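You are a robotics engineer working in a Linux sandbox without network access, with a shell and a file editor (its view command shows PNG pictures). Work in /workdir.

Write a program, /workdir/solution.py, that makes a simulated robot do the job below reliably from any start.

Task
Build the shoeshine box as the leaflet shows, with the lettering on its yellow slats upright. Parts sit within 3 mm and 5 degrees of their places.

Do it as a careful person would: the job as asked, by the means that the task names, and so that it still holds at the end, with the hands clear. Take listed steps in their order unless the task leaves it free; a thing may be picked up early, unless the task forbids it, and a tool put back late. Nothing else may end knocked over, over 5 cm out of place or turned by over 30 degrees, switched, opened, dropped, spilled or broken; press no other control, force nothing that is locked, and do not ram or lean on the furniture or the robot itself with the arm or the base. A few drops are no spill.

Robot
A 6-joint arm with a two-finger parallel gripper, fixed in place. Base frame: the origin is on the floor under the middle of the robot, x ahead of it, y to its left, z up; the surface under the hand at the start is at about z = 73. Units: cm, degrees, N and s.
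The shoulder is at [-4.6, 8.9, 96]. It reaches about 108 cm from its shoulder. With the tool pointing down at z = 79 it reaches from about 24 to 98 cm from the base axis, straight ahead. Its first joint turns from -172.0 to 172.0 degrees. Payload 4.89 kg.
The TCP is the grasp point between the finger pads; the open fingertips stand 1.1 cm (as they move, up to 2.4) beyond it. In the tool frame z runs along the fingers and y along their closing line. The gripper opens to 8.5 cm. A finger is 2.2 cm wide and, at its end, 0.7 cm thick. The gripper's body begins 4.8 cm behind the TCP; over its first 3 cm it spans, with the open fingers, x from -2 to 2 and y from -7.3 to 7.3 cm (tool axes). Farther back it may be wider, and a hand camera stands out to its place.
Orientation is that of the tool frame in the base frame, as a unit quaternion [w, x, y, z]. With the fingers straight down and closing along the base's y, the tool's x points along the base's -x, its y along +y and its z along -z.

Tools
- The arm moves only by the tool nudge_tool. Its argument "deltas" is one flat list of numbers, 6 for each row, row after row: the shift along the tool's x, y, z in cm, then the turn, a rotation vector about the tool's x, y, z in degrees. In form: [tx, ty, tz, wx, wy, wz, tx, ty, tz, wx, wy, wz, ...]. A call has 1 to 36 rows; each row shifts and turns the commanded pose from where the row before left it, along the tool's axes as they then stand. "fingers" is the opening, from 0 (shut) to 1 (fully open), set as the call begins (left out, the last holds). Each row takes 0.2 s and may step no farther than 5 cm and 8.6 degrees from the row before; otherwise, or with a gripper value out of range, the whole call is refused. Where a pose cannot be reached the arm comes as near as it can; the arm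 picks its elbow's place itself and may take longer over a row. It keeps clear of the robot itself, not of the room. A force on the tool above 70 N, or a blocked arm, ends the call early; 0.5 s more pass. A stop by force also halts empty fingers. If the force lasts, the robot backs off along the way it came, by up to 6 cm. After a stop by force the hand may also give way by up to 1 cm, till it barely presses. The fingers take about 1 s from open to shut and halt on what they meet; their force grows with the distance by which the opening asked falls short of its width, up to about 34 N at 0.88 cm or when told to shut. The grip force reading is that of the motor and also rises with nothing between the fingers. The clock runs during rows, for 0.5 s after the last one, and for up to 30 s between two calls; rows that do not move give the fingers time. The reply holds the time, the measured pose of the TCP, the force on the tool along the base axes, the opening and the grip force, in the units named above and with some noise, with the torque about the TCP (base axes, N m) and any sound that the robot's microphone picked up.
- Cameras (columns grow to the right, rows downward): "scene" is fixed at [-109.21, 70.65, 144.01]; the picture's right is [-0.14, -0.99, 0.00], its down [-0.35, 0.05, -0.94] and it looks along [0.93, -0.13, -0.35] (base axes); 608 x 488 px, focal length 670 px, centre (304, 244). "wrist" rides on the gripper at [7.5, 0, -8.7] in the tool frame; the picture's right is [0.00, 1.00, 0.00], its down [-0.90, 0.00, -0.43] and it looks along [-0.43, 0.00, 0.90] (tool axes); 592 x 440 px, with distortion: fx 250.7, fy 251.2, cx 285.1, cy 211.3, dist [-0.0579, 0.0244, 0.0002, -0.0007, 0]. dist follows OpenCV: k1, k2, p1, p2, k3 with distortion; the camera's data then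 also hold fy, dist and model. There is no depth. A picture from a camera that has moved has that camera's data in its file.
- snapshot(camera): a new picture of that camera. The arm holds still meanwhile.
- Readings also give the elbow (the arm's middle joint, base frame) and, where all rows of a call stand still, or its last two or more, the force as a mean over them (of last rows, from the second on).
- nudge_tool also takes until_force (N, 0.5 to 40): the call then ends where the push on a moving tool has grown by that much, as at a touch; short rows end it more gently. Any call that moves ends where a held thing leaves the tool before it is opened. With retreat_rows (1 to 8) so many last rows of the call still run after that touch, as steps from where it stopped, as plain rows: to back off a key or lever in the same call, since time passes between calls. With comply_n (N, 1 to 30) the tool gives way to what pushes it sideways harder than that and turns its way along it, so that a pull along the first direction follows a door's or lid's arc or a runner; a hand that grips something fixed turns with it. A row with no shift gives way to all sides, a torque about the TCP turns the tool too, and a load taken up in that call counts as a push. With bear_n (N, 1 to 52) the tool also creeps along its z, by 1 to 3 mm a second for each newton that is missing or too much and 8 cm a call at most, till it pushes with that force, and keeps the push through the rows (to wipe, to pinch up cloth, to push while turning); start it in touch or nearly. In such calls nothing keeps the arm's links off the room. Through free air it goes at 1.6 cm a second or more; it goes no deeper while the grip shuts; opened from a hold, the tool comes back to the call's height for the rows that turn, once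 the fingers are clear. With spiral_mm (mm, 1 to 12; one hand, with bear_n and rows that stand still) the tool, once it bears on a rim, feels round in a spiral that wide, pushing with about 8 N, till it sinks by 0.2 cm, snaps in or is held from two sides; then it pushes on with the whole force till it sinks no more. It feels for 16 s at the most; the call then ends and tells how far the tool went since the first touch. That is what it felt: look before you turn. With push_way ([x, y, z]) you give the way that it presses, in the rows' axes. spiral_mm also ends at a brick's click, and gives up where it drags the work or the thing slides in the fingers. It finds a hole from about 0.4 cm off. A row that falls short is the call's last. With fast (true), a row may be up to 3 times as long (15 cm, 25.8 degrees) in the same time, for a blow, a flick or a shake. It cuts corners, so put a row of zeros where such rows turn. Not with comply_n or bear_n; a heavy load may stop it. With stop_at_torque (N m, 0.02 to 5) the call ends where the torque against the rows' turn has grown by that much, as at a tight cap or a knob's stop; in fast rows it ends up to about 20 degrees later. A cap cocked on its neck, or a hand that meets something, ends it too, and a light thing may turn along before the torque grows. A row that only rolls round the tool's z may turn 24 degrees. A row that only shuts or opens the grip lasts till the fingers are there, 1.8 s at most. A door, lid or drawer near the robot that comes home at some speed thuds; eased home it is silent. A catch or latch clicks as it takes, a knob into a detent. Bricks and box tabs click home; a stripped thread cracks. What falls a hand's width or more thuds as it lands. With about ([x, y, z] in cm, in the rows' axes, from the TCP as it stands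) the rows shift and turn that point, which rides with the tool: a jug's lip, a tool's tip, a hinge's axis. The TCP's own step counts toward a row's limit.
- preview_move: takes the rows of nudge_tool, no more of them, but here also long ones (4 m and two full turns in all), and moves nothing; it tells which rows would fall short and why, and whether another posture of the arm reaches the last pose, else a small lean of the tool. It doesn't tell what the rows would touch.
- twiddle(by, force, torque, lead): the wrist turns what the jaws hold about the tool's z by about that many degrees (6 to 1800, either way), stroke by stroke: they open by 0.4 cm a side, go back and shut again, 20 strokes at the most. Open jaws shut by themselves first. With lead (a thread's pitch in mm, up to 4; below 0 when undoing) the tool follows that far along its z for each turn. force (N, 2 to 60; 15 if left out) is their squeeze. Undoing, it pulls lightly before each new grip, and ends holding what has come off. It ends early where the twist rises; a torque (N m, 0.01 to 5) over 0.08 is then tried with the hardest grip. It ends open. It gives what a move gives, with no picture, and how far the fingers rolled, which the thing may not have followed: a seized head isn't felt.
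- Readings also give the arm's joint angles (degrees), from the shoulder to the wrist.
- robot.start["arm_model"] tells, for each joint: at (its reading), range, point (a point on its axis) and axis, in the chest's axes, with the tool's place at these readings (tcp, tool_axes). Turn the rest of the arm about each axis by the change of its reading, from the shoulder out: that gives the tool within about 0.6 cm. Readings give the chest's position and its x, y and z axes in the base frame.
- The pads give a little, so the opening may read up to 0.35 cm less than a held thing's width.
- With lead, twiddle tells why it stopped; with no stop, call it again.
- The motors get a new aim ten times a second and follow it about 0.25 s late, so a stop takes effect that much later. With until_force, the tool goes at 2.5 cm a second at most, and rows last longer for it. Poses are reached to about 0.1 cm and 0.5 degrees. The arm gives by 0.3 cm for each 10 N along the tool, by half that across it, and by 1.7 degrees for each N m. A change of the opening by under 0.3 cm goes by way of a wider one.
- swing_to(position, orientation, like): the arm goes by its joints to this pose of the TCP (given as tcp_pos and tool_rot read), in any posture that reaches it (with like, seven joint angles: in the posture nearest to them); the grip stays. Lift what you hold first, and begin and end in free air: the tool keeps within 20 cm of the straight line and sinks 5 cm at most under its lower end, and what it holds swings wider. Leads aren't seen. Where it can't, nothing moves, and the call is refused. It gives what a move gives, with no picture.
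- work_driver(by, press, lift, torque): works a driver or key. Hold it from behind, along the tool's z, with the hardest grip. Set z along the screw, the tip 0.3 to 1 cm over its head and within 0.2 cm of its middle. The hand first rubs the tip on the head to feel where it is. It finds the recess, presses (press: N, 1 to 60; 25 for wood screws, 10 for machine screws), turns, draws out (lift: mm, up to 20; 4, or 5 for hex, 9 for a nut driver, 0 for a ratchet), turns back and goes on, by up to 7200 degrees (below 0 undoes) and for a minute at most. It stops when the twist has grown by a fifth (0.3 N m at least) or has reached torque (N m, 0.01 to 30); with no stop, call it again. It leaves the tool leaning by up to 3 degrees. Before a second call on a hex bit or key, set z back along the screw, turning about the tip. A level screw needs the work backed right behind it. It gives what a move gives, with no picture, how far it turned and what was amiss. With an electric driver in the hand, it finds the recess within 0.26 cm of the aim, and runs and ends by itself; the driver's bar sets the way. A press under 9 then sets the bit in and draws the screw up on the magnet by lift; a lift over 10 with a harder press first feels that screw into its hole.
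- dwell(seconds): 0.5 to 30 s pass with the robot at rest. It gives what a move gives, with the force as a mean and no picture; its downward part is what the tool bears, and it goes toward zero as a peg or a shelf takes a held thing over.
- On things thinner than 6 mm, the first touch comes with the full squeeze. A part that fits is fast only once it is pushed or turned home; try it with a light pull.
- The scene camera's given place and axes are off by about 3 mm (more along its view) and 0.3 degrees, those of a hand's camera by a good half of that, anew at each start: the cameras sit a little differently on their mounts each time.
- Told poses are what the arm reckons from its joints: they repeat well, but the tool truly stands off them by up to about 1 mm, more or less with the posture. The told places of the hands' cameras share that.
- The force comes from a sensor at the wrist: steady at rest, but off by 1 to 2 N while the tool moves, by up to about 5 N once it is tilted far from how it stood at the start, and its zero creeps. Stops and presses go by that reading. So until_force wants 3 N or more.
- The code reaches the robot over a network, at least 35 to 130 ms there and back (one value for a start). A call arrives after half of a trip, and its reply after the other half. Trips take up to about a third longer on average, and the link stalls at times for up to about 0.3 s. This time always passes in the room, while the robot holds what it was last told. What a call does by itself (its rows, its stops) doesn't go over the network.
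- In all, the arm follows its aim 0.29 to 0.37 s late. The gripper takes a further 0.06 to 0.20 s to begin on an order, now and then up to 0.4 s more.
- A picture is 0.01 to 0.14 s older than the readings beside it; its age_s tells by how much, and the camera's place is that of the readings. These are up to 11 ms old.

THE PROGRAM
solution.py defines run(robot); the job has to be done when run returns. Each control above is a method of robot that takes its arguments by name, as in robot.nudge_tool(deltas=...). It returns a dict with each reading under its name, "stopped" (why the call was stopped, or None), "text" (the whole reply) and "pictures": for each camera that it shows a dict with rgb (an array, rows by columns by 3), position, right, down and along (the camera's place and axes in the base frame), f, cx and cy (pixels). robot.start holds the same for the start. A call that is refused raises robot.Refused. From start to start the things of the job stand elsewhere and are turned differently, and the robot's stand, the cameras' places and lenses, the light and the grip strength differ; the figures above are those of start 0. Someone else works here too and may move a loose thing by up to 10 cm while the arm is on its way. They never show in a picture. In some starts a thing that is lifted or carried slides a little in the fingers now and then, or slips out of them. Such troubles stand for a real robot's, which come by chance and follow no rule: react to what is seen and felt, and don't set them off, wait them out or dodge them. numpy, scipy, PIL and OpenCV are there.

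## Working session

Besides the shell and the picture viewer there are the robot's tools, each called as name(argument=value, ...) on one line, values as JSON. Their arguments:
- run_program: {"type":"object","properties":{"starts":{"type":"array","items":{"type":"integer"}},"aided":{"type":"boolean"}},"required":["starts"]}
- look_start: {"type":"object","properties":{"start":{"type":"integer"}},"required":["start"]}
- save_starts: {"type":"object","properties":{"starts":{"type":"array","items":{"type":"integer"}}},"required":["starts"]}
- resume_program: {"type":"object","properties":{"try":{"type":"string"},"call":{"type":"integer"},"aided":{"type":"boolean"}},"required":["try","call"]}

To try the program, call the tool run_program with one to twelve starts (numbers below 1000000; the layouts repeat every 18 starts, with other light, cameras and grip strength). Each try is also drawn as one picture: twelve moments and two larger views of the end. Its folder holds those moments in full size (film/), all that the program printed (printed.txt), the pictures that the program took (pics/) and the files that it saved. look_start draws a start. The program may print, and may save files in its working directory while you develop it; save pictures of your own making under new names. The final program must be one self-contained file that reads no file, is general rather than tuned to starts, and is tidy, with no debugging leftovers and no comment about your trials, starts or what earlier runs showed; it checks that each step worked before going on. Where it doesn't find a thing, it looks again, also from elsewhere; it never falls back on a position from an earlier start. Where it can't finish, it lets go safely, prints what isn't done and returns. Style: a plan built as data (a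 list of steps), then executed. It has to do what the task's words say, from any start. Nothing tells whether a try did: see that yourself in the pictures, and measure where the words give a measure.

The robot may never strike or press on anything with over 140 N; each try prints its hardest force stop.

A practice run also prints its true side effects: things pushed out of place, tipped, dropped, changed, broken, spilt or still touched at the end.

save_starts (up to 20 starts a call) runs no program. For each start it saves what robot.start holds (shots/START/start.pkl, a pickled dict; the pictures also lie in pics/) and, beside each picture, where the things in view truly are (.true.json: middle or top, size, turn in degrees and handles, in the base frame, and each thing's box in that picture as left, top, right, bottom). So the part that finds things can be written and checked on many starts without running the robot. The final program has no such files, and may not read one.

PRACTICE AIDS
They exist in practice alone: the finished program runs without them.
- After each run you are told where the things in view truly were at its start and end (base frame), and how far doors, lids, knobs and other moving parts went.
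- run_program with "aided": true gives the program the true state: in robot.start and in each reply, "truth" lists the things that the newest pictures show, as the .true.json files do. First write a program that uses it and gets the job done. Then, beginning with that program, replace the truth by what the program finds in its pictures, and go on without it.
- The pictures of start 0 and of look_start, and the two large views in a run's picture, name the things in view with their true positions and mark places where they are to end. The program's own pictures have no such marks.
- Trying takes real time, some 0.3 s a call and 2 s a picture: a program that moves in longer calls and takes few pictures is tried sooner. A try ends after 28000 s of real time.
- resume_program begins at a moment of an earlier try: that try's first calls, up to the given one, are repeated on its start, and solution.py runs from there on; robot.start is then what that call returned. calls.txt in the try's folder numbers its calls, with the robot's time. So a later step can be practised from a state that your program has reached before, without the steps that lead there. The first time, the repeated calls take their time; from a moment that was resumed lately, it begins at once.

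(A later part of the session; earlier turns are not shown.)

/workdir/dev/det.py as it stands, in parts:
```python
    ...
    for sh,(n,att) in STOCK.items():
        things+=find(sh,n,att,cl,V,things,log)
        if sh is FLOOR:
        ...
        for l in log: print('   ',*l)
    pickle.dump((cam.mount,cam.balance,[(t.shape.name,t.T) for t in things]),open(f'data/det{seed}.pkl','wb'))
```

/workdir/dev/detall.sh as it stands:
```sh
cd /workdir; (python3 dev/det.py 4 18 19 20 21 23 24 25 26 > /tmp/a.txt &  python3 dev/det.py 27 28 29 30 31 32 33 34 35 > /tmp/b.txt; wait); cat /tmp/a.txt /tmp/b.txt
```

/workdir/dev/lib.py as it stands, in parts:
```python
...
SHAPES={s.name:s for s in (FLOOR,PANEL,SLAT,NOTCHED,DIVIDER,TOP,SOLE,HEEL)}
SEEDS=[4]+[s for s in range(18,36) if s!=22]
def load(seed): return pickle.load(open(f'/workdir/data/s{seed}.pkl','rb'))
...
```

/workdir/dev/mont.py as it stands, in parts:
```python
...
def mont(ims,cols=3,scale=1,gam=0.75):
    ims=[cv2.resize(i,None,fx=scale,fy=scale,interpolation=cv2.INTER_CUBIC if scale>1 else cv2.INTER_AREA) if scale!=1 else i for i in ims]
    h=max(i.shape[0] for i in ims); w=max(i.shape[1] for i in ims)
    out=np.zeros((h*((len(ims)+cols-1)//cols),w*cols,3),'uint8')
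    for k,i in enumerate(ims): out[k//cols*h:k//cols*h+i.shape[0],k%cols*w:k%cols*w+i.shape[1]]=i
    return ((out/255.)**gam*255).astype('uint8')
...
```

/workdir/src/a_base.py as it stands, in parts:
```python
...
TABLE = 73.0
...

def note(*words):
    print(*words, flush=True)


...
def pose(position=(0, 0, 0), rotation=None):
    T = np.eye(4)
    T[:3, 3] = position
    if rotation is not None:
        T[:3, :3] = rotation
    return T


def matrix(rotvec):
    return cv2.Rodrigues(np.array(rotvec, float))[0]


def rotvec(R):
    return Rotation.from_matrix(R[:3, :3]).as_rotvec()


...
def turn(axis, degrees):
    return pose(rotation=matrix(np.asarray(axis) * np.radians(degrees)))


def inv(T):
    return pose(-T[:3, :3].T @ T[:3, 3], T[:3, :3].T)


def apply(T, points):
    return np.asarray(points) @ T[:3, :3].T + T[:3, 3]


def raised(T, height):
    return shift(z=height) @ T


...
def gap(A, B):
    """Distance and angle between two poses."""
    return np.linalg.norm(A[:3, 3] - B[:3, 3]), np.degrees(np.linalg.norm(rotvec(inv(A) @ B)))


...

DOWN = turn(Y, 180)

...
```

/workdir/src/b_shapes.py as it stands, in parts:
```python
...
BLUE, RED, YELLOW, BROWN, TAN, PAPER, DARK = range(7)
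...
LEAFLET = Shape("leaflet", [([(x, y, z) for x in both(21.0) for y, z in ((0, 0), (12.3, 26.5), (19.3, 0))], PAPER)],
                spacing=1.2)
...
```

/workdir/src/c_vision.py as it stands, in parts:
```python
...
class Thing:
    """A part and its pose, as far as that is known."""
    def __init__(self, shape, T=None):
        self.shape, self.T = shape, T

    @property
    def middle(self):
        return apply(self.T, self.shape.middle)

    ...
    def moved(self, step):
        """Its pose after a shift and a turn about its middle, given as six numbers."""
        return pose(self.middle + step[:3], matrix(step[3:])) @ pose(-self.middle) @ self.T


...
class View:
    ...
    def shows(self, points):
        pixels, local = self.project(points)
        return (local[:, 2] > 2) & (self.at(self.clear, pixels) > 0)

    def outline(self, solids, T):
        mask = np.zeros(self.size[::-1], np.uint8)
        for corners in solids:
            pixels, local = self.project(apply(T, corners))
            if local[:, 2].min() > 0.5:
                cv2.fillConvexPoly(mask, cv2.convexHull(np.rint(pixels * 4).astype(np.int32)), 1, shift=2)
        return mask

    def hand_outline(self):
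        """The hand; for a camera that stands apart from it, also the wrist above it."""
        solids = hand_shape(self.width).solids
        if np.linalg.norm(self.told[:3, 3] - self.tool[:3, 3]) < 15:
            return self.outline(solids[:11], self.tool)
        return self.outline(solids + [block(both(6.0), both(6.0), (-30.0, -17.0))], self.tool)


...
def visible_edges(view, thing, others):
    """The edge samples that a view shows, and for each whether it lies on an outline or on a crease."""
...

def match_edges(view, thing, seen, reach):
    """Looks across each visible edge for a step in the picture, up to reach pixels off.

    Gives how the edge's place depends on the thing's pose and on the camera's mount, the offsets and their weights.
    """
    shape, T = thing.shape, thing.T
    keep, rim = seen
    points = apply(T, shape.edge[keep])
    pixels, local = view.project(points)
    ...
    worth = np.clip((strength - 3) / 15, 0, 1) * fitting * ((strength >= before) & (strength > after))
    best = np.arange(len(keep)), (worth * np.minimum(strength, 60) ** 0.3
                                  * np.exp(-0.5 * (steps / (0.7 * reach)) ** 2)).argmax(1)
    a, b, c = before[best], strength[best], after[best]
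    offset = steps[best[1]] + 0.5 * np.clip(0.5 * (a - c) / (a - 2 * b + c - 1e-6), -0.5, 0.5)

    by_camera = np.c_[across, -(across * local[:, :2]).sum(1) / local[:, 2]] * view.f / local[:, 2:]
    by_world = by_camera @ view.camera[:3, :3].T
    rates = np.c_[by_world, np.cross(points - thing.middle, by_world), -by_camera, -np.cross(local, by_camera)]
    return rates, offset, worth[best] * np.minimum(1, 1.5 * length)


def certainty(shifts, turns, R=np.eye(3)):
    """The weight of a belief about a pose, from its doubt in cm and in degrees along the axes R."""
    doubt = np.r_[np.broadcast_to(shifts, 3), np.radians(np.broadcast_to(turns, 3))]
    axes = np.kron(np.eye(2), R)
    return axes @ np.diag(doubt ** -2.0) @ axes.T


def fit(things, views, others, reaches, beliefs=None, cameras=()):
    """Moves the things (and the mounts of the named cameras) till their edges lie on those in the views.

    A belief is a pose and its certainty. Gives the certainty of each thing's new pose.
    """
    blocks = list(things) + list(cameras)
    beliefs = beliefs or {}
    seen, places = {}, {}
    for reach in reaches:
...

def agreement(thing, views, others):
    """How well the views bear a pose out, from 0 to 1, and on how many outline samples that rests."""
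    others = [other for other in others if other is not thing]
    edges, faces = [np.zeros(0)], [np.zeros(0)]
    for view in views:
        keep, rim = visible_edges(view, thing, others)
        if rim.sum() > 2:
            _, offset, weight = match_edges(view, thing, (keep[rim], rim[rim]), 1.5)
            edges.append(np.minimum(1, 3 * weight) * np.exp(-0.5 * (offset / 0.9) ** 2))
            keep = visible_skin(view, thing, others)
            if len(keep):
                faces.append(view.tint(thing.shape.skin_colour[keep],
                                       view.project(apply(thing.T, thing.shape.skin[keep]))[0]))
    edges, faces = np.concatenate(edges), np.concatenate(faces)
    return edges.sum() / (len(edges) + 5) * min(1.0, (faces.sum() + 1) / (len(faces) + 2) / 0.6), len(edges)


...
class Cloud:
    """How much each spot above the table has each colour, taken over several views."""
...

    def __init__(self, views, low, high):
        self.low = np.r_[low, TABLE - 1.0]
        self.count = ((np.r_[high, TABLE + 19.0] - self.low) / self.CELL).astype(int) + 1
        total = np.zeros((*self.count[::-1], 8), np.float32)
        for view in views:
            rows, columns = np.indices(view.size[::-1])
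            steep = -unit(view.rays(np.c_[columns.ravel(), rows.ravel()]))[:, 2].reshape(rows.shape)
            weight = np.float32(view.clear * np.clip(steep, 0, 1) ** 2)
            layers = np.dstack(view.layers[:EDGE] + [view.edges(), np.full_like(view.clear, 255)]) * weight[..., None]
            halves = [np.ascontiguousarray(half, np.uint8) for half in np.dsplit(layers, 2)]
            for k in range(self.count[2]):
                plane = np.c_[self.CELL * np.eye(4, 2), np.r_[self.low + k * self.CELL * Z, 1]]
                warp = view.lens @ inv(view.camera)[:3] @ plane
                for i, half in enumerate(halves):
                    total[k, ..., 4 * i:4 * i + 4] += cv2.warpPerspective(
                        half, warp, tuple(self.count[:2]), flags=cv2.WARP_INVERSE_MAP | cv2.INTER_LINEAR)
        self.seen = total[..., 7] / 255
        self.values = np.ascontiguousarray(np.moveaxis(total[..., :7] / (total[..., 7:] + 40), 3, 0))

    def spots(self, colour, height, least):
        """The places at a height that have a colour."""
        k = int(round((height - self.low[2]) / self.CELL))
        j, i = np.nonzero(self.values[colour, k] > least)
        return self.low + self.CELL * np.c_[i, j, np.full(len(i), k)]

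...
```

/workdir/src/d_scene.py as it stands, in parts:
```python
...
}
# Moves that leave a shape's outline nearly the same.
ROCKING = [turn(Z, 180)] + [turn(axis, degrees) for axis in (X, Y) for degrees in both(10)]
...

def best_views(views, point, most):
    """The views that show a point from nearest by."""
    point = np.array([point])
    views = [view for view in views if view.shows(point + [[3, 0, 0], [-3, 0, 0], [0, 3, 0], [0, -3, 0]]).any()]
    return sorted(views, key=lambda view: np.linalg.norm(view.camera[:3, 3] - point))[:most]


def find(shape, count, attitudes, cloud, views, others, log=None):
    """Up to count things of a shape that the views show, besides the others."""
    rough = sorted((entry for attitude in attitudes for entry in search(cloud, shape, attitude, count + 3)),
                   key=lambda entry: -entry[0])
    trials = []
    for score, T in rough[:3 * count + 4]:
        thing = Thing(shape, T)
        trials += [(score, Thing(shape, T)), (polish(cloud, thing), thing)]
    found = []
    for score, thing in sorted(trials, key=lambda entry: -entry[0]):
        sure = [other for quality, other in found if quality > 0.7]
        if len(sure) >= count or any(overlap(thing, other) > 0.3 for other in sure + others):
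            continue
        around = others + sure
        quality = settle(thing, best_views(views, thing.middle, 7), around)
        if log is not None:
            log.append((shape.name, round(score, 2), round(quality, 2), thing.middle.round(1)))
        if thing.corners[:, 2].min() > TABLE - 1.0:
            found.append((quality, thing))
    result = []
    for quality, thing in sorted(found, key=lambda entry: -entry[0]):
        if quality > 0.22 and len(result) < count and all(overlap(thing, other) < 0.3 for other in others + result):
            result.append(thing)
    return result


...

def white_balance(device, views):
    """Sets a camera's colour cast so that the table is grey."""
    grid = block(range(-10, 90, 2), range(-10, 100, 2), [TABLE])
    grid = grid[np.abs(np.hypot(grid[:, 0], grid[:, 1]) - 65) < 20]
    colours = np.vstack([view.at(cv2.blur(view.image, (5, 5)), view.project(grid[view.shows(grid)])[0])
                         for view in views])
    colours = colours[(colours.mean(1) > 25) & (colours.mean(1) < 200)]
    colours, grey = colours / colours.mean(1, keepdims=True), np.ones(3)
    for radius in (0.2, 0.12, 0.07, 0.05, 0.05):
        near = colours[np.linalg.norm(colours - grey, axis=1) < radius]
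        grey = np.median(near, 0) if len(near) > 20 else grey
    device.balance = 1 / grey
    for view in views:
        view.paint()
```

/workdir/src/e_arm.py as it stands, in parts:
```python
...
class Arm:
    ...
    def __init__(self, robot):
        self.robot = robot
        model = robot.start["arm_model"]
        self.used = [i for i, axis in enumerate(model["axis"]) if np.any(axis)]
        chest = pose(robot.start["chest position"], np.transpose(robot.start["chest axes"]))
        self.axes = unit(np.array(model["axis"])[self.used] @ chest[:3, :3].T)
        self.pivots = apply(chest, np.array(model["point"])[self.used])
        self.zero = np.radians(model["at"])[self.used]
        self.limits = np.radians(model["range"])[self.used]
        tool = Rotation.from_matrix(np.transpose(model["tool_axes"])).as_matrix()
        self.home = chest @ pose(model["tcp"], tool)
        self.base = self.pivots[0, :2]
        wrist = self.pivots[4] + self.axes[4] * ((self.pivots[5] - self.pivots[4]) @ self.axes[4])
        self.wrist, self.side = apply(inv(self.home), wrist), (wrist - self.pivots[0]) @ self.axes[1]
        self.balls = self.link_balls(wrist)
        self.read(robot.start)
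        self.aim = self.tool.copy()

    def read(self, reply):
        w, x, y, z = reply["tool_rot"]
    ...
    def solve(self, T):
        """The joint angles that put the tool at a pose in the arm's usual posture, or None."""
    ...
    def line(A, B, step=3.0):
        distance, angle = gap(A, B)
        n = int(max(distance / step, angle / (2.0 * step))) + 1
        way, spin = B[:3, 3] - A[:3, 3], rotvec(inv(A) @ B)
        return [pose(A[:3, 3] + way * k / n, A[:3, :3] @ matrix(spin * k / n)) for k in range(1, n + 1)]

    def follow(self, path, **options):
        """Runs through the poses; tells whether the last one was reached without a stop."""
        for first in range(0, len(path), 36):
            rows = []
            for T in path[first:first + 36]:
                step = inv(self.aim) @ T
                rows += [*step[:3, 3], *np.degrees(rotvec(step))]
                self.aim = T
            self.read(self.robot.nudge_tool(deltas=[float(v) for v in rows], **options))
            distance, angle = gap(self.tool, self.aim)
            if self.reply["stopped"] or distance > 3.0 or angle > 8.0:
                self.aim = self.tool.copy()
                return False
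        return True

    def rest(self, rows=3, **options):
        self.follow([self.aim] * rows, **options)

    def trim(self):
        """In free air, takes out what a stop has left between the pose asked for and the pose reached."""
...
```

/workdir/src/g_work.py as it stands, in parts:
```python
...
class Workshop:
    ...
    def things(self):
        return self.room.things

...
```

```bash
cd /workdir; for s in 19 28 29 23; do echo == $s; tail -n 9 runs/012_start$s/log.txt | cut -c1-220; done; echo == 20; grep -n -A45 "heel tread$" runs/012_start20/log.txt | grep -v "track \(end\|yel\|not\|div\|floor\)" | cut -c1-200;  tail -n 40 runs/012_start20/log.txt | grep -v "track \(end\|yel\|not\|div\|floor\)" | cut -c1-200; grep -h EXTRA runs/012*/log.txt | cut -d' ' -f2- | sed 's/[0-9.]\+/N/g' | sort | uniq -c
```

```text
== 19
[136]   grip [ 9.6 65.7 75.3] 0.0 2.8
[139]   track notched slat [  0.9 122. ] [-0.02  0.01 -0.03] [-0.1  0.4  0. ]
[141]   track notched slat [  0.91 120.  ] [ 0.01 -0.01  0.01] [-0. -0. -0.]
[142]   at grip [ 0.04  0.   -0.  ]
[143]   width 0.8 [-0.17  0.24  0.2 ] [ 0.04  0.   -0.02]
[144] TRUTH notched slat [9.3, 65.5, 75.2] 45.0 0 off [-0.25 -0.2  -4.08]
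[145] EXTRA {'stopped in row 1': 'the held thing left the tool; the commanded pose is now the measured one'} stopped in row 1: the held thing left the tool; the commanded pose is now the measured one
[145] NOTE first notched slat the arm was stopped
[145] cpu 19 pictures 33
== 28
[130]   grip [19.7 55.5 75.3] 0.0 2.8
[133]   track notched slat [  0.9 124. ] [-0.02 -0.04 -0.  ] [ 0.   0.3 -0. ]
[135]   track notched slat [  0.9 118. ] [ 0.    0.   -0.01] [-0.   0.2 -0. ]
[136]   at grip [ 0.02  0.01 -0.03]
[137]   width 0.81 [0.06 0.45 0.67] [ 0.02  0.01 -0.02]
[138] TRUTH notched slat [19.6, 55.3, 75.2] 45.0 0 off [-0.17 -0.15 -4.12]
[139] EXTRA {'stopped in row 1': 'the held thing left the tool; the commanded pose is now the measured one'} stopped in row 1: the held thing left the tool; the commanded pose is now the measured one
[139] NOTE first notched slat the arm was stopped
[139] cpu 24 pictures 33
== 29
[172]   grip [20.1 55.2 75.3] 0.0 2.8
[174]   track notched slat [  0.89 122.  ] [-0.    0.02  0.01] [-0.   0.2  0.1]
[176]   track notched slat [  0.88 120.  ] [ 0.01 -0.02  0.02] [ 0.1  0.  -0.1]
[177]   at grip [0.05 0.03 0.11]
[178]   width 0.8 [ 1.1  -0.81  0.51] [0.06 0.02 0.12]
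[179] TRUTH notched slat [19.9, 55.0, 75.2] 45.0 0 off [-0.13 -0.16 -4.17]
[180] EXTRA {'stopped in row 1': 'the held thing left the tool; the commanded pose is now the measured one'} stopped in row 1: the held thing left the tool; the commanded pose is now the measured one
[180] NOTE second notched slat the arm was stopped
[180] cpu 28 pictures 42
== 23
[183]   track end panel [ 0.82 42.  ] [ 0.   -0.03 -0.03] [-0.1  0.   0.1]
[183]   track yellow slat [ 0.81 48.  ] [-0.   -0.03  0.01] [-0.1 -0.  -0. ]
[183]   track yellow slat [ 0.03 19.  ] [-0. -0.  0.] [0.  0.  0.1]
[183]   track notched slat [  0.84 106.  ] [0.   0.   0.02] [ 0.4 -0.1  0. ]
[183]   track notched slat [  0.8 121. ] [ 0.04 -0.02  0.03] [ 0.   0.1 -0.1]
[183] first divider
[183]   grip [79.2 30.7 77.6] 2.7 2.6
[183] NOTE first divider no clear way
[183] cpu 24 pictures 41
== 20
261:[284] heel tread
262-[284]   grip [50.1 66.6 74.5] 0.0 7.0
263-[287]   track heel tread [  0.64 175.  ] [-0.   -0.03  0.03] [-0.1 -0.   0.3]
264-[289]   track heel tread [  0.66 175.  ] [-0.04  0.01  0.02] [-0.1  0.   0.1]
265-[290]   at grip [ 0.03 -0.01 -0.01]
266-[291]   width 5.09 [0.53 0.01 0.35] [ 0.04 -0.   -0.05]
267-[298]   load [array([ 0.42, 96.  ]), array([ 0.69, 33.  ])] [ 0.01  0.01 -0.05] [0.  0.8 0.1]
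278-[298]   track top board [ 0.78 77.  ] [ 0.11 -0.01  0.06] [ 0.  -0.2 -0. ]
279-[299]   align [-0.    0.07  0.01] [-0.29 -0.15  0.11]
280-[300]   align [-0.03 -0.03  0.01] [-0.29 -0.15  0.11]
281-[303]   press 0.12 [-0.18 -0.72  6.71] [-0.07  0.21  0.04] None
282-[305]   press 0.1 [ 0.16 -1.43 11.13] [-0.23  0.04  0.02] None
293-[309]   track top board [  0.78 170.  ] [-0.02  0.02 -0.  ] [ 0.   0.4 -0. ]
294-[309]   track heel tread [  0.67 165.  ] [-0.03 -0.01  0.08] [ 0.1 -0.5 -0.5]
295-[309] sole tread
296-[309]   grip [42.3 74.1 74.5] 0.0 7.7
297-[313]   track sole tread [  0.71 215.  ] [-0.07  0.04 -0.06] [ 0.1 -0.   0.2]
298-[315]   track sole tread [  0.69 206.  ] [-0.03 -0.05  0.02] [ 0.  -0.3 -0.1]
299-[316]   at grip [-0.    0.05 -0.01]
300-[317]   width 5.73 [ 0.54 -0.48  0.53] [-0.01  0.06 -0.04]
301-[318] EXTRA {'stopped in row 5': 'the held thing left the tool; the commanded pose is now the measured one'} stopped in row 5: the held thing left the tool; the commanded pose is now the measured 
302-[318] TRUTH sole tread [42.6, 75.6, 75.5] -49.0 42 off [ 0.35  1.5  -2.99]
303-[319] TRUTH sole tread [42.7, 75.7, 75.3] -49.0 53 off [  6.12  27.02 -19.22]
304-[323]   load [array([  0.03, 121.  ]), array([  0.37, 110.  ])] [0.05 0.03 0.61] [0.  0.7 0.1]
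[309]   grip [42.3 74.1 74.5] 0.0 7.7
[313]   track sole tread [  0.71 215.  ] [-0.07  0.04 -0.06] [ 0.1 -0.   0.2]
[315]   track sole tread [  0.69 206.  ] [-0.03 -0.05  0.02] [ 0.  -0.3 -0.1]
[316]   at grip [-0.    0.05 -0.01]
[317]   width 5.73 [ 0.54 -0.48  0.53] [-0.01  0.06 -0.04]
[318] EXTRA {'stopped in row 5': 'the held thing left the tool; the commanded pose is now the measured one'} stopped in row 5: the held thing left the tool; the commanded pose is now the measured one
[318] TRUTH sole tread [42.6, 75.6, 75.5] -49.0 42 off [ 0.35  1.5  -2.99]
[319] TRUTH sole tread [42.7, 75.7, 75.3] -49.0 53 off [  6.12  27.02 -19.22]
[323]   load [array([  0.03, 121.  ]), array([  0.37, 110.  ])] [0.05 0.03 0.61] [0.  0.7 0.1]
[323]   track top board [ 0.66 36.  ] [ 0.   -0.02 -0.01] [ 0.  -0.1  0.1]
[323]   track heel tread [ 0.48 50.  ] [ 0.03 -0.02  0.04] [ 0. -0. -0.]
[324]   align [-0.   -0.03  0.04] [ 0.03  0.09 -0.15]
[327]   press -0.24 [ 0.49 -0.33  0.51] [0.07 0.03 0.02] None
[329]   press -0.37 [ 0.16 -0.58  3.14] [0.08 0.04 0.  ] None
[331]   press -0.38 [-0.6  -1.41  8.09] [ 0.01 -0.04 -0.01] None
[333]   press -0.39 [ 0.48 -2.66 15.2 ] [-0.11 -0.12  0.04] None
[337]   track top board [ 0.73 59.  ] [-0.06  0.02  0.02] [-0.   0.3 -0. ]
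[337]   track heel tread [ 0.5 64. ] [-0.02  0.01  0.06] [-0.  -0.1 -0. ]
[337]   track sole tread [  0.03 120.  ] [ 0.   -0.04  0.02] [ 0.  -0.   0.1]
[337] cpu 32 pictures 71
     10 EXTRA {'stopped in row N': "the force on the tool changed by as much as was asked; the commanded pose now lies on the row's line, as far along as the tool got"} stopped in row N: the force on the tool changed by as much as was asked; the commanded pose now lies on the row's line, as far along as the tool got
      4 EXTRA {'stopped in row N': 'the held thing left the tool; the commanded pose is now the measured one'} stopped in row N: the held thing left the tool; the commanded pose is now the measured one
```

View /workdir/runs/012_start4/film.png

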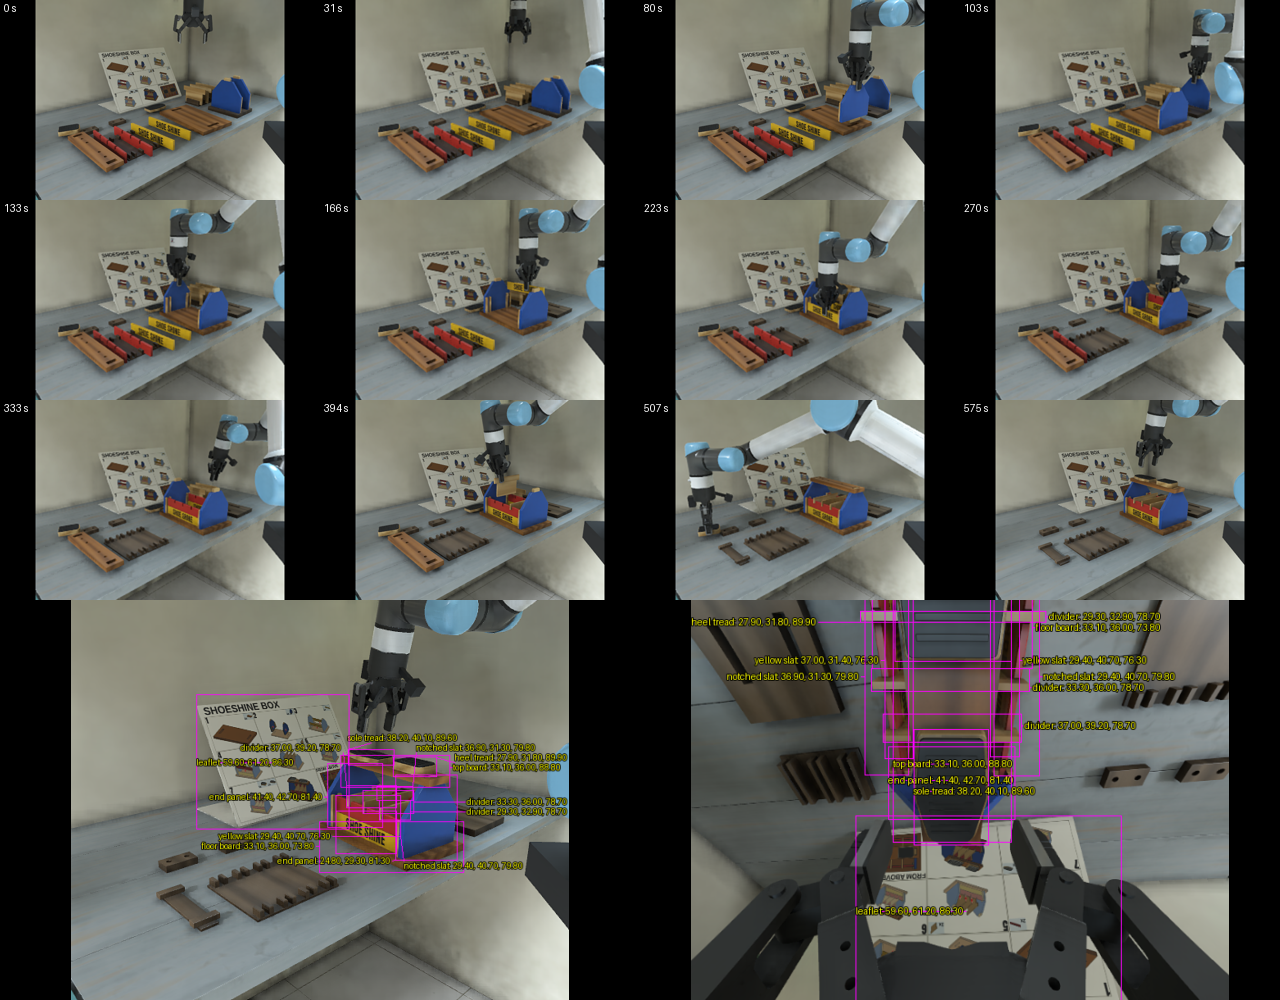

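```bash
cd /workdir; cat > solution.py <<'E'
import numpy as np
np.set_printoptions(precision=2,suppress=True)
def run(robot):
    for i in range(12):
        r=robot.nudge_tool(deltas=[0,0,-0.5,0,0,0])
        s=[t for t in r['truth'] if t['name']=='notched slat' and t['centre'][0]<11]
        print(round(r['tcp_pos'][2],2),np.array(r['force']),np.array(r['ft_torque']),r['gripper_width'],r['gripper_force'],[(t['centre'],t['tilt']) for t in s],(r['stopped'] or '')[:40])
E
grep -n "TRUTH" runs/012_start{4,20,23,29}/log.txt | grep -v "off \[[ -]*0\.[01][0-9 ]* *[ -]*0\.[01][0-9 ]* *[ -]*0\.[01][0-9 ]*\]" | cut -c1-170 | head -20
```

```text
runs/012_start20/log.txt:44:[85] TRUTH end panel [32.1, 49.1, 81.4] -17.0 1 off [-0.25 -0.01  0.06]
runs/012_start20/log.txt:201:[244] TRUTH divider [72.3, 37.5, 81.4] -45.0 1 off [-0.12  0.03 -0.26]
runs/012_start20/log.txt:202:[245] TRUTH divider [42.3, 45.8, 89.5] -18.0 0 off [-0.12 -0.02 -0.26]
runs/012_start20/log.txt:203:[246] TRUTH divider [42.4, 45.9, 89.3] -18.0 0 off [-0.12 -0.   -0.32]
runs/012_start20/log.txt:204:[247] TRUTH divider [42.4, 45.8, 86.8] -18.0 0 off [-0.11 -0.03 -0.27]
runs/012_start20/log.txt:302:[318] TRUTH sole tread [42.6, 75.6, 75.5] -49.0 42 off [ 0.35  1.5  -2.99]
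runs/012_start20/log.txt:303:[319] TRUTH sole tread [42.7, 75.7, 75.3] -49.0 53 off [  6.12  27.02 -19.22]
runs/012_start23/log.txt:112:[162] TRUTH notched slat [26.7, 62.4, 77.4] 45.0 1 off [-0.1  -0.17 -1.82]
runs/012_start23/log.txt:113:[163] TRUTH notched slat [50.9, 48.8, 88.7] 54.0 1 off [-0.09 -0.16 -1.88]
runs/012_start23/log.txt:114:[164] TRUTH notched slat [50.8, 48.7, 88.9] 54.0 1 off [-0.05 -0.18 -1.86]
runs/012_start23/log.txt:115:[165] TRUTH notched slat [50.8, 48.7, 86.4] 54.0 1 off [-0.08 -0.18 -1.88]
runs/012_start29/log.txt:22:[53] TRUTH end panel [62.3, 8.0, 82.7] -45.0 0 off [ 0.05 -0.01 -2.53]
runs/012_start29/log.txt:23:[54] TRUTH end panel [56.5, 34.5, 89.9] 177.0 0 off [-0.12 -0.07 -2.55]
runs/012_start29/log.txt:24:[55] TRUTH end panel [54.6, 38.2, 83.9] -147.0 1 off [-0.07 -0.06 -2.55]
runs/012_start29/log.txt:25:[56] TRUTH end panel [54.6, 38.2, 81.4] -147.0 1 off [-0.1  -0.08 -2.56]
runs/012_start29/log.txt:35:[70] TRUTH end panel [54.6, 38.0, 82.7] -147.0 1 off [ 0.01 -0.16 -1.4 ]
runs/012_start29/log.txt:132:[179] TRUTH notched slat [19.9, 55.0, 75.2] 45.0 0 off [-0.13 -0.16 -4.17]
```

resume_program(try="runs/012_start19", call=143, aided=true)

```text
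start 19: the program ran to its end; ended at 279 s after 12 calls; force stops 0; side effects: sb high1 is still touched; picture: runs/013_start19/film.png
truly, at the start (base frame, cm): floor board middle [35.4, 47.4, 73.8], turned 166.0 degrees; end panel middle [46.4, 23.9, 81.4], turned -45.0 degrees; end panel middle [51.7, 18.6, 81.4], turned -45.0 degrees; yellow slat middle [19.1, 56.2, 75.2], turned 45.0 degrees; notched slat middle [12.7, 62.5, 75.2], turned 45.0 degrees; yellow slat middle [15.9, 59.4, 75.2], turned 45.0 degrees; notched slat middle [9.5, 65.7, 75.2], turned 45.0 degrees; divider middle [58.3, 37.5, 77.6], turned -45.0 degrees; divider middle [61.7, 34.1, 77.6], turned -45.0 degrees; divider middle [65.1, 30.7, 77.6], turned -45.0 degrees; top board middle [0.5, 76.5, 74.6], turned 9.0 degrees; sole tread middle [31.4, 78.4, 74.3], turned 70.0 degrees; heel tread middle [21.7, 85.7, 74.5], turned 168.0 degrees
truly, at the end (base frame, cm): floor board middle [35.4, 47.4, 73.8], turned 166.0 degrees; end panel middle [25.1, 49.9, 81.4], turned -14.0 degrees; end panel middle [45.7, 44.8, 81.4], turned 166.0 degrees; notched slat middle [12.7, 62.5, 75.2], turned 45.0 degrees; notched slat middle [9.5, 65.6, 79.5], turned 45.0 degrees; divider middle [58.3, 37.5, 77.6], turned -45.0 degrees; divider middle [61.7, 34.1, 77.6], turned -45.0 degrees; divider middle [65.1, 30.7, 77.6], turned -45.0 degrees; top board middle [0.5, 76.5, 74.6], turned 9.0 degrees; sole tread middle [31.4, 78.4, 74.3], turned 70.0 degrees; heel tread middle [21.7, 85.7, 74.5], turned 168.0 degrees
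77.7 [ 0.   0.5 -0.4] [-0.06  0.    0.  ] 0.8 31.6 [([9.5, 65.7, 75.7], 1)] 
78.18 [-0.2 -0.2 -0.4] [ 0.03 -0.04  0.  ] 0.8 32.0 [([9.5, 65.7, 76.2], 1)] 
78.68 [-0.2  0.1 -0.6] [-0.02 -0.03 -0.01] 0.8 31.4 [([9.5, 65.7, 76.7], 1)] 
79.22 [-0.1  0.4 -0.5] [-0.05 -0.04  0.  ] 0.8 20.2 [([9.4, 65.6, 75.5], 2)] 
79.72 [-0.1  0.3 -0.8] [-0.04 -0.02  0.  ] 0.8 32.2 [([9.4, 65.6, 76.0], 2)] 
80.21 [ 0.   0.5 -0.9] [-0.08 -0.01  0.  ] 0.8 31.5 [([9.4, 65.6, 76.5], 2)] 
80.7 [-0.3 -0.3 -0.5] [ 0.04 -0.05 -0.01] 0.8 32.1 [([9.4, 65.6, 77.0], 2)] 
81.21 [ 0.   0.4 -1. ] [-0.06  0.01 -0.01] 0.8 31.7 [([9.4, 65.6, 77.5], 2)] 
81.74 [-0.7  0.3 -0.4] [-0.05 -0.1  -0.01] 0.8 31.7 [([9.4, 65.6, 78.0], 2)] 
82.23 [-0.4 -0.1 -0.4] [ 0.03 -0.06 -0.01] 0.8 31.8 [([9.4, 65.6, 78.5], 2)] 
82.76 [-0.1  0.2 -0.3] [-0.03 -0.02  0.01] 0.8 31.8 [([9.4, 65.6, 79.0], 2)] 
83.27 [-0.6  0.1 -0.6] [-0.03 -0.1   0.  ] 0.8 31.9 [([9.5, 65.6, 79.5], 2)]
```

```bash
cd /workdir
python3 - <<'E'
s=open('src/a_base.py').read()
s=s.replace('''def note(*words):''','''class NoWay(Trouble):
    """The arm cannot get somewhere."""


def note(*words):''')
s=s.replace('''DOWN = turn(Y, 180)''','''def slant(tool):
    """How far the fingers point away from straight down."""
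    return float(np.degrees(np.arccos(np.clip(-tool[2, 2], -1, 1))))


DOWN = turn(Y, 180)''')
open('src/a_base.py','w').write(s)

s=open('src/e_arm.py').read()
a=s.index("    def follow("); b=s.index("    def rest(")
s=s[:a]+'''    def follow(self, path, **options):
        """Runs through the poses; tells whether the last one was reached without a stop."""
        for first in range(0, len(path), 36):
            poses = [self.aim] + path[first:first + 36]
            steps = [inv(here) @ there for here, there in zip(poses, poses[1:])]
            rows = [float(value) for step in steps for value in (*step[:3, 3], *np.degrees(rotvec(step)))]
            self.read(self.robot.nudge_tool(deltas=rows, **options))
            self.aim, self.stop = poses[-1], self.reply["stopped"] or ""
            distance, angle = gap(self.tool, self.aim)
            if "row's line" in self.stop:
                poses = [T for here, there in zip(poses, poses[1:]) for T in self.line(here, there, 0.04)]
                self.aim = min(poses, key=lambda T: np.dot(gap(T, self.tool), (1.0, 0.02)))
                return False
            if self.stop or distance > 3.0 or angle > 8.0:
                self.aim = self.tool.copy()
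                return False
        return True

'''+s[b:]
s=s.replace("        self.aim = self.tool.copy()\n\n    def read","        self.aim, self.stop = self.tool.copy(), \"\"\n\n    def read")
s=s.replace("        self.follow([self.aim] * rows, **options)","        return self.follow([self.aim] * rows, **options)")
open('src/e_arm.py','w').write(s)

s=open('src/c_vision.py').read()
s=s.replace('''        self.shape, self.T = shape, T

''','''        self.shape, self.T, self.lost = shape, T, False

''',1)
s=s.replace('''    def hand_outline(self):''','''    def blank(self, things, border=4):
        """Takes the things out of what the view shows."""
        for thing in things:
            self.clear &= 1 - cv2.dilate(self.outline(thing.shape.solids, thing.T), np.ones((2 * border + 1,) * 2))

    def hand_outline(self):''')
s=s.replace("def match_edges(view, thing, seen, reach):","def match_edges(view, thing, seen, reach, pivot=0.0):")
s=s.replace("np.cross(points - thing.middle, by_world)","np.cross(points - pivot, by_world)")
a=s.index("def fit("); b=s.index("def agreement(")
s=s[:a]+'''def fit(things, views, others, reaches, beliefs=None, cameras=(), rigid=False):
    """Moves the things, and the mounts of the named cameras, till the edges lie on those in the views.

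    A belief is a pose and its certainty. Rigid things move as one with the first of them.
    """
    members = list(things[:1] if rigid else things) + list(cameras)
    seen, places = {}, {}
    for reach in reaches:
        prior = np.kron(np.eye(len(members)), certainty(1.5, 12.0))
        pull = np.zeros(len(prior))
        for member, (T, weight) in (beliefs or {}).items():
            if member in cameras:
                off = np.r_[(inv(member.mount) @ T)[:3, 3], rotvec(inv(member.mount) @ T)]
            else:
                off = np.r_[apply(T, member.shape.middle) - member.middle, rotvec(T @ inv(member.T))]
            own = slice(6 * members.index(member), 6 * members.index(member) + 6)
            prior[own, own] += weight
            pull[own] = weight @ off
        rows = []
        for thing in things:
            if thing not in places or np.abs(thing.corners - places[thing]).max() > 0.25:
                around = [other for other in dict.fromkeys([*others, *things]) if other is not thing]
                seen[thing], places[thing] = [visible_edges(view, thing, around) for view in views], thing.corners
            leader = things[0] if rigid else thing
            for view, (keep, rim) in zip(views, seen[thing]):
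                chosen = rim | (reach < 2.6)
                if chosen.sum() > 2:
                    rates, offset, weight = match_edges(view, thing, (keep[chosen], rim[chosen]), reach, leader.middle)
                    columns = np.concatenate([np.arange(6) + 6 * members.index(member)
                                              for member in (leader, view.device) if member in members])
                    rows.append((columns, rates[:, :len(columns)], offset, weight / max(1.0, weight.sum() / 60)))
        step = np.zeros(len(pull))
        for scale in (0.8, 0.5, 0.35, 0.3):
            normal, push = prior.copy(), pull.copy()
            for columns, rates, offset, weight in rows:
                weight = 3.0 / reach * weight / (1 + ((offset - rates @ step[columns]) / (scale * reach)) ** 2) ** 2
                normal[np.ix_(columns, columns)] += rates.T @ (rates * weight[:, None])
                push[columns] += rates.T @ (weight * offset)
            step = np.linalg.solve(normal, push)
        for member, change in zip(members, step.reshape(-1, 6)):
            if member in cameras:
                member.mount = member.mount @ pose(change[:3], matrix(change[3:]))
            else:
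                move = member.moved(change) @ inv(member.T)
                for thing in things if rigid else [member]:
                    thing.T = move @ thing.T


'''+s[b:]
s=s.replace("def __init__(self, views, low, high):","def __init__(self, views, low=(-30, -15), high=(105, 110)):")
open('src/c_vision.py','w').write(s)

s=open('src/d_scene.py').read()
s=s.replace('''# Moves that''','''

def tumbled(shape, levels):
    """The many ways that a shape may lie after a fall, on things as high as the levels."""
    rolls = [turn(Y if shape.half[0] < 1.5 else X, degrees) for degrees in range(-150, 181, 30)]
    rolls += [turn(X if shape.half[0] < 1.5 else Y, degrees) for degrees in (-90, -30, -12, 12, 30, 90)]
    ways = []
    for T in rolls:
        if not any(np.allclose((T @ flip)[2], other[2], atol=0.01) for other in ways for flip in shape.flips):
            ways.append(T)
    return [raised(T, TABLE + level - apply(T, shape.corners)[:, 2].min()) for T in ways for level in levels]


# Moves that''')
s=s.replace('''def best_views(''','''def best_fit(thing, views, others, starts, weight, favour=0.03):
    """Fits from several poses and keeps the best, the first one in case of doubt; gives its agreement."""
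    others, results = [other for other in others if other is not thing], []
    for T in starts:
        trial = Thing(thing.shape, T)
        fit([trial], views, others, (7, 4.5, 2.5, 1.5), {trial: (T, weight)})
        values, counts = np.transpose([agreement(trial, [view], others) for view in views])
        counts = np.minimum(counts, 30)
        results.append((values @ counts / max(counts.sum(), 20), trial.T))
    quality, thing.T = max(results, key=lambda entry: entry[0] + favour * (entry is results[0]))
    return quality


def best_views(''')
s=s.replace("def find(shape, count, attitudes, cloud, views, others, log=None):","def find(shape, count, attitudes, cloud, views, others, least=0.3):")
s=s.replace('''        if log is not None:
            log.append((shape.name, round(score, 2), round(quality, 2), thing.middle.round(1)))
''','')
s=s.replace("quality > 0.22 and","quality > least and").replace("rough[:3 * count + 4]","rough[:3 * count + 4 + len(attitudes) // 3]")
s=s.replace("    for score, thing in sorted(trials","    for _, thing in sorted(trials")
s=s.replace('''def white_balance(''','''def find_racks(views, things):
    """Spots at which something low and brown stands on the table; the things are taken out of the views."""
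    for view in views:
        view.blank(things, 2)
    cloud = Cloud(views)
    return cloud.spots(BROWN, TABLE + 1.0, 0.42)


def white_balance(''')
open('src/d_scene.py','w').write(s)
s=open('dev/det.py').read()
s=s.replace("V,things,log)","V,things)").replace("    pickle.dump((cam.mount,cam.balance,[(t.shape.name,t.T) for t in things])","    pickle.dump((cam.mount,cam.balance,[(t.shape.name,t.T) for t in things],find_racks(V,things))")
open('dev/det.py','w').write(s)
E
sh dev/detall.sh
cat > dev/plot.py <<'E'
def top(things,racks=(),extra=(),s=4,label=''):
    im=np.full((120*s,125*s,3),60,'uint8'); px=lambda p:np.int32(np.c_[(p[:,0]+20)*s,(108-p[:,1])*s])
    for p in px(np.array(racks).reshape(-1,3)): cv2.circle(im,tuple(map(int,p)),1,(200,0,200),-1)
    C=[(200,80,20),(40,40,220),(0,220,220),(40,90,160),(110,170,210),(220,220,220),(20,20,20)]
    for t in sorted(things,key=lambda t:t.middle[2]):
        for so,c in zip(t.shape.solids,t.shape.colours): cv2.fillConvexPoly(im,cv2.convexHull(px(apply(t.T,so))),C[c])
    for t in extra:
        for so in t.shape.solids: cv2.polylines(im,[cv2.convexHull(px(apply(t.T,so)))],True,(0,255,0))
    cv2.circle(im,(26*s,108*s),8*s,(255,255,255),1); cv2.circle(im,(26*s,108*s),92*s,(120,120,120),1); cv2.putText(im,label,(5,20),0,0.7,(255,255,255),2)
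    return im
def det(seed):
    m,b,th,racks=pickle.load(open(f'/workdir/data/det{seed}.pkl','rb'))
    return [Thing((SHAPES|{'leaflet':LEAFLET})[n],T) for n,T in th],racks
E
python3 - <<'E'
exec(open('dev/lib.py').read()); exec(open('dev/plot.py').read())
cv2.imwrite('v/a.png',mont([top(*det(s),s=3,label=str(s)) for s in SEEDS],5,1,1))
E
```

```text
4 11s 14 []
18 11s 14 []
19 11s 14 []
20 16s 14 []
21 11s 14 []
23 11s 14 []
24 10s 14 []
25 15s 14 []
26 11s 14 []
27 15s 14 []
28 10s 14 []
29 13s 14 []
30 10s 14 ['sole tread d=0.25 dy=-0 dt=4 q=0.75']
31 20s 14 []
32 15s 14 []
33 10s 14 []
34 10s 14 []
35 14s 14 ['heel tread d=0.19 dy=0 dt=10 q=0.71']
```

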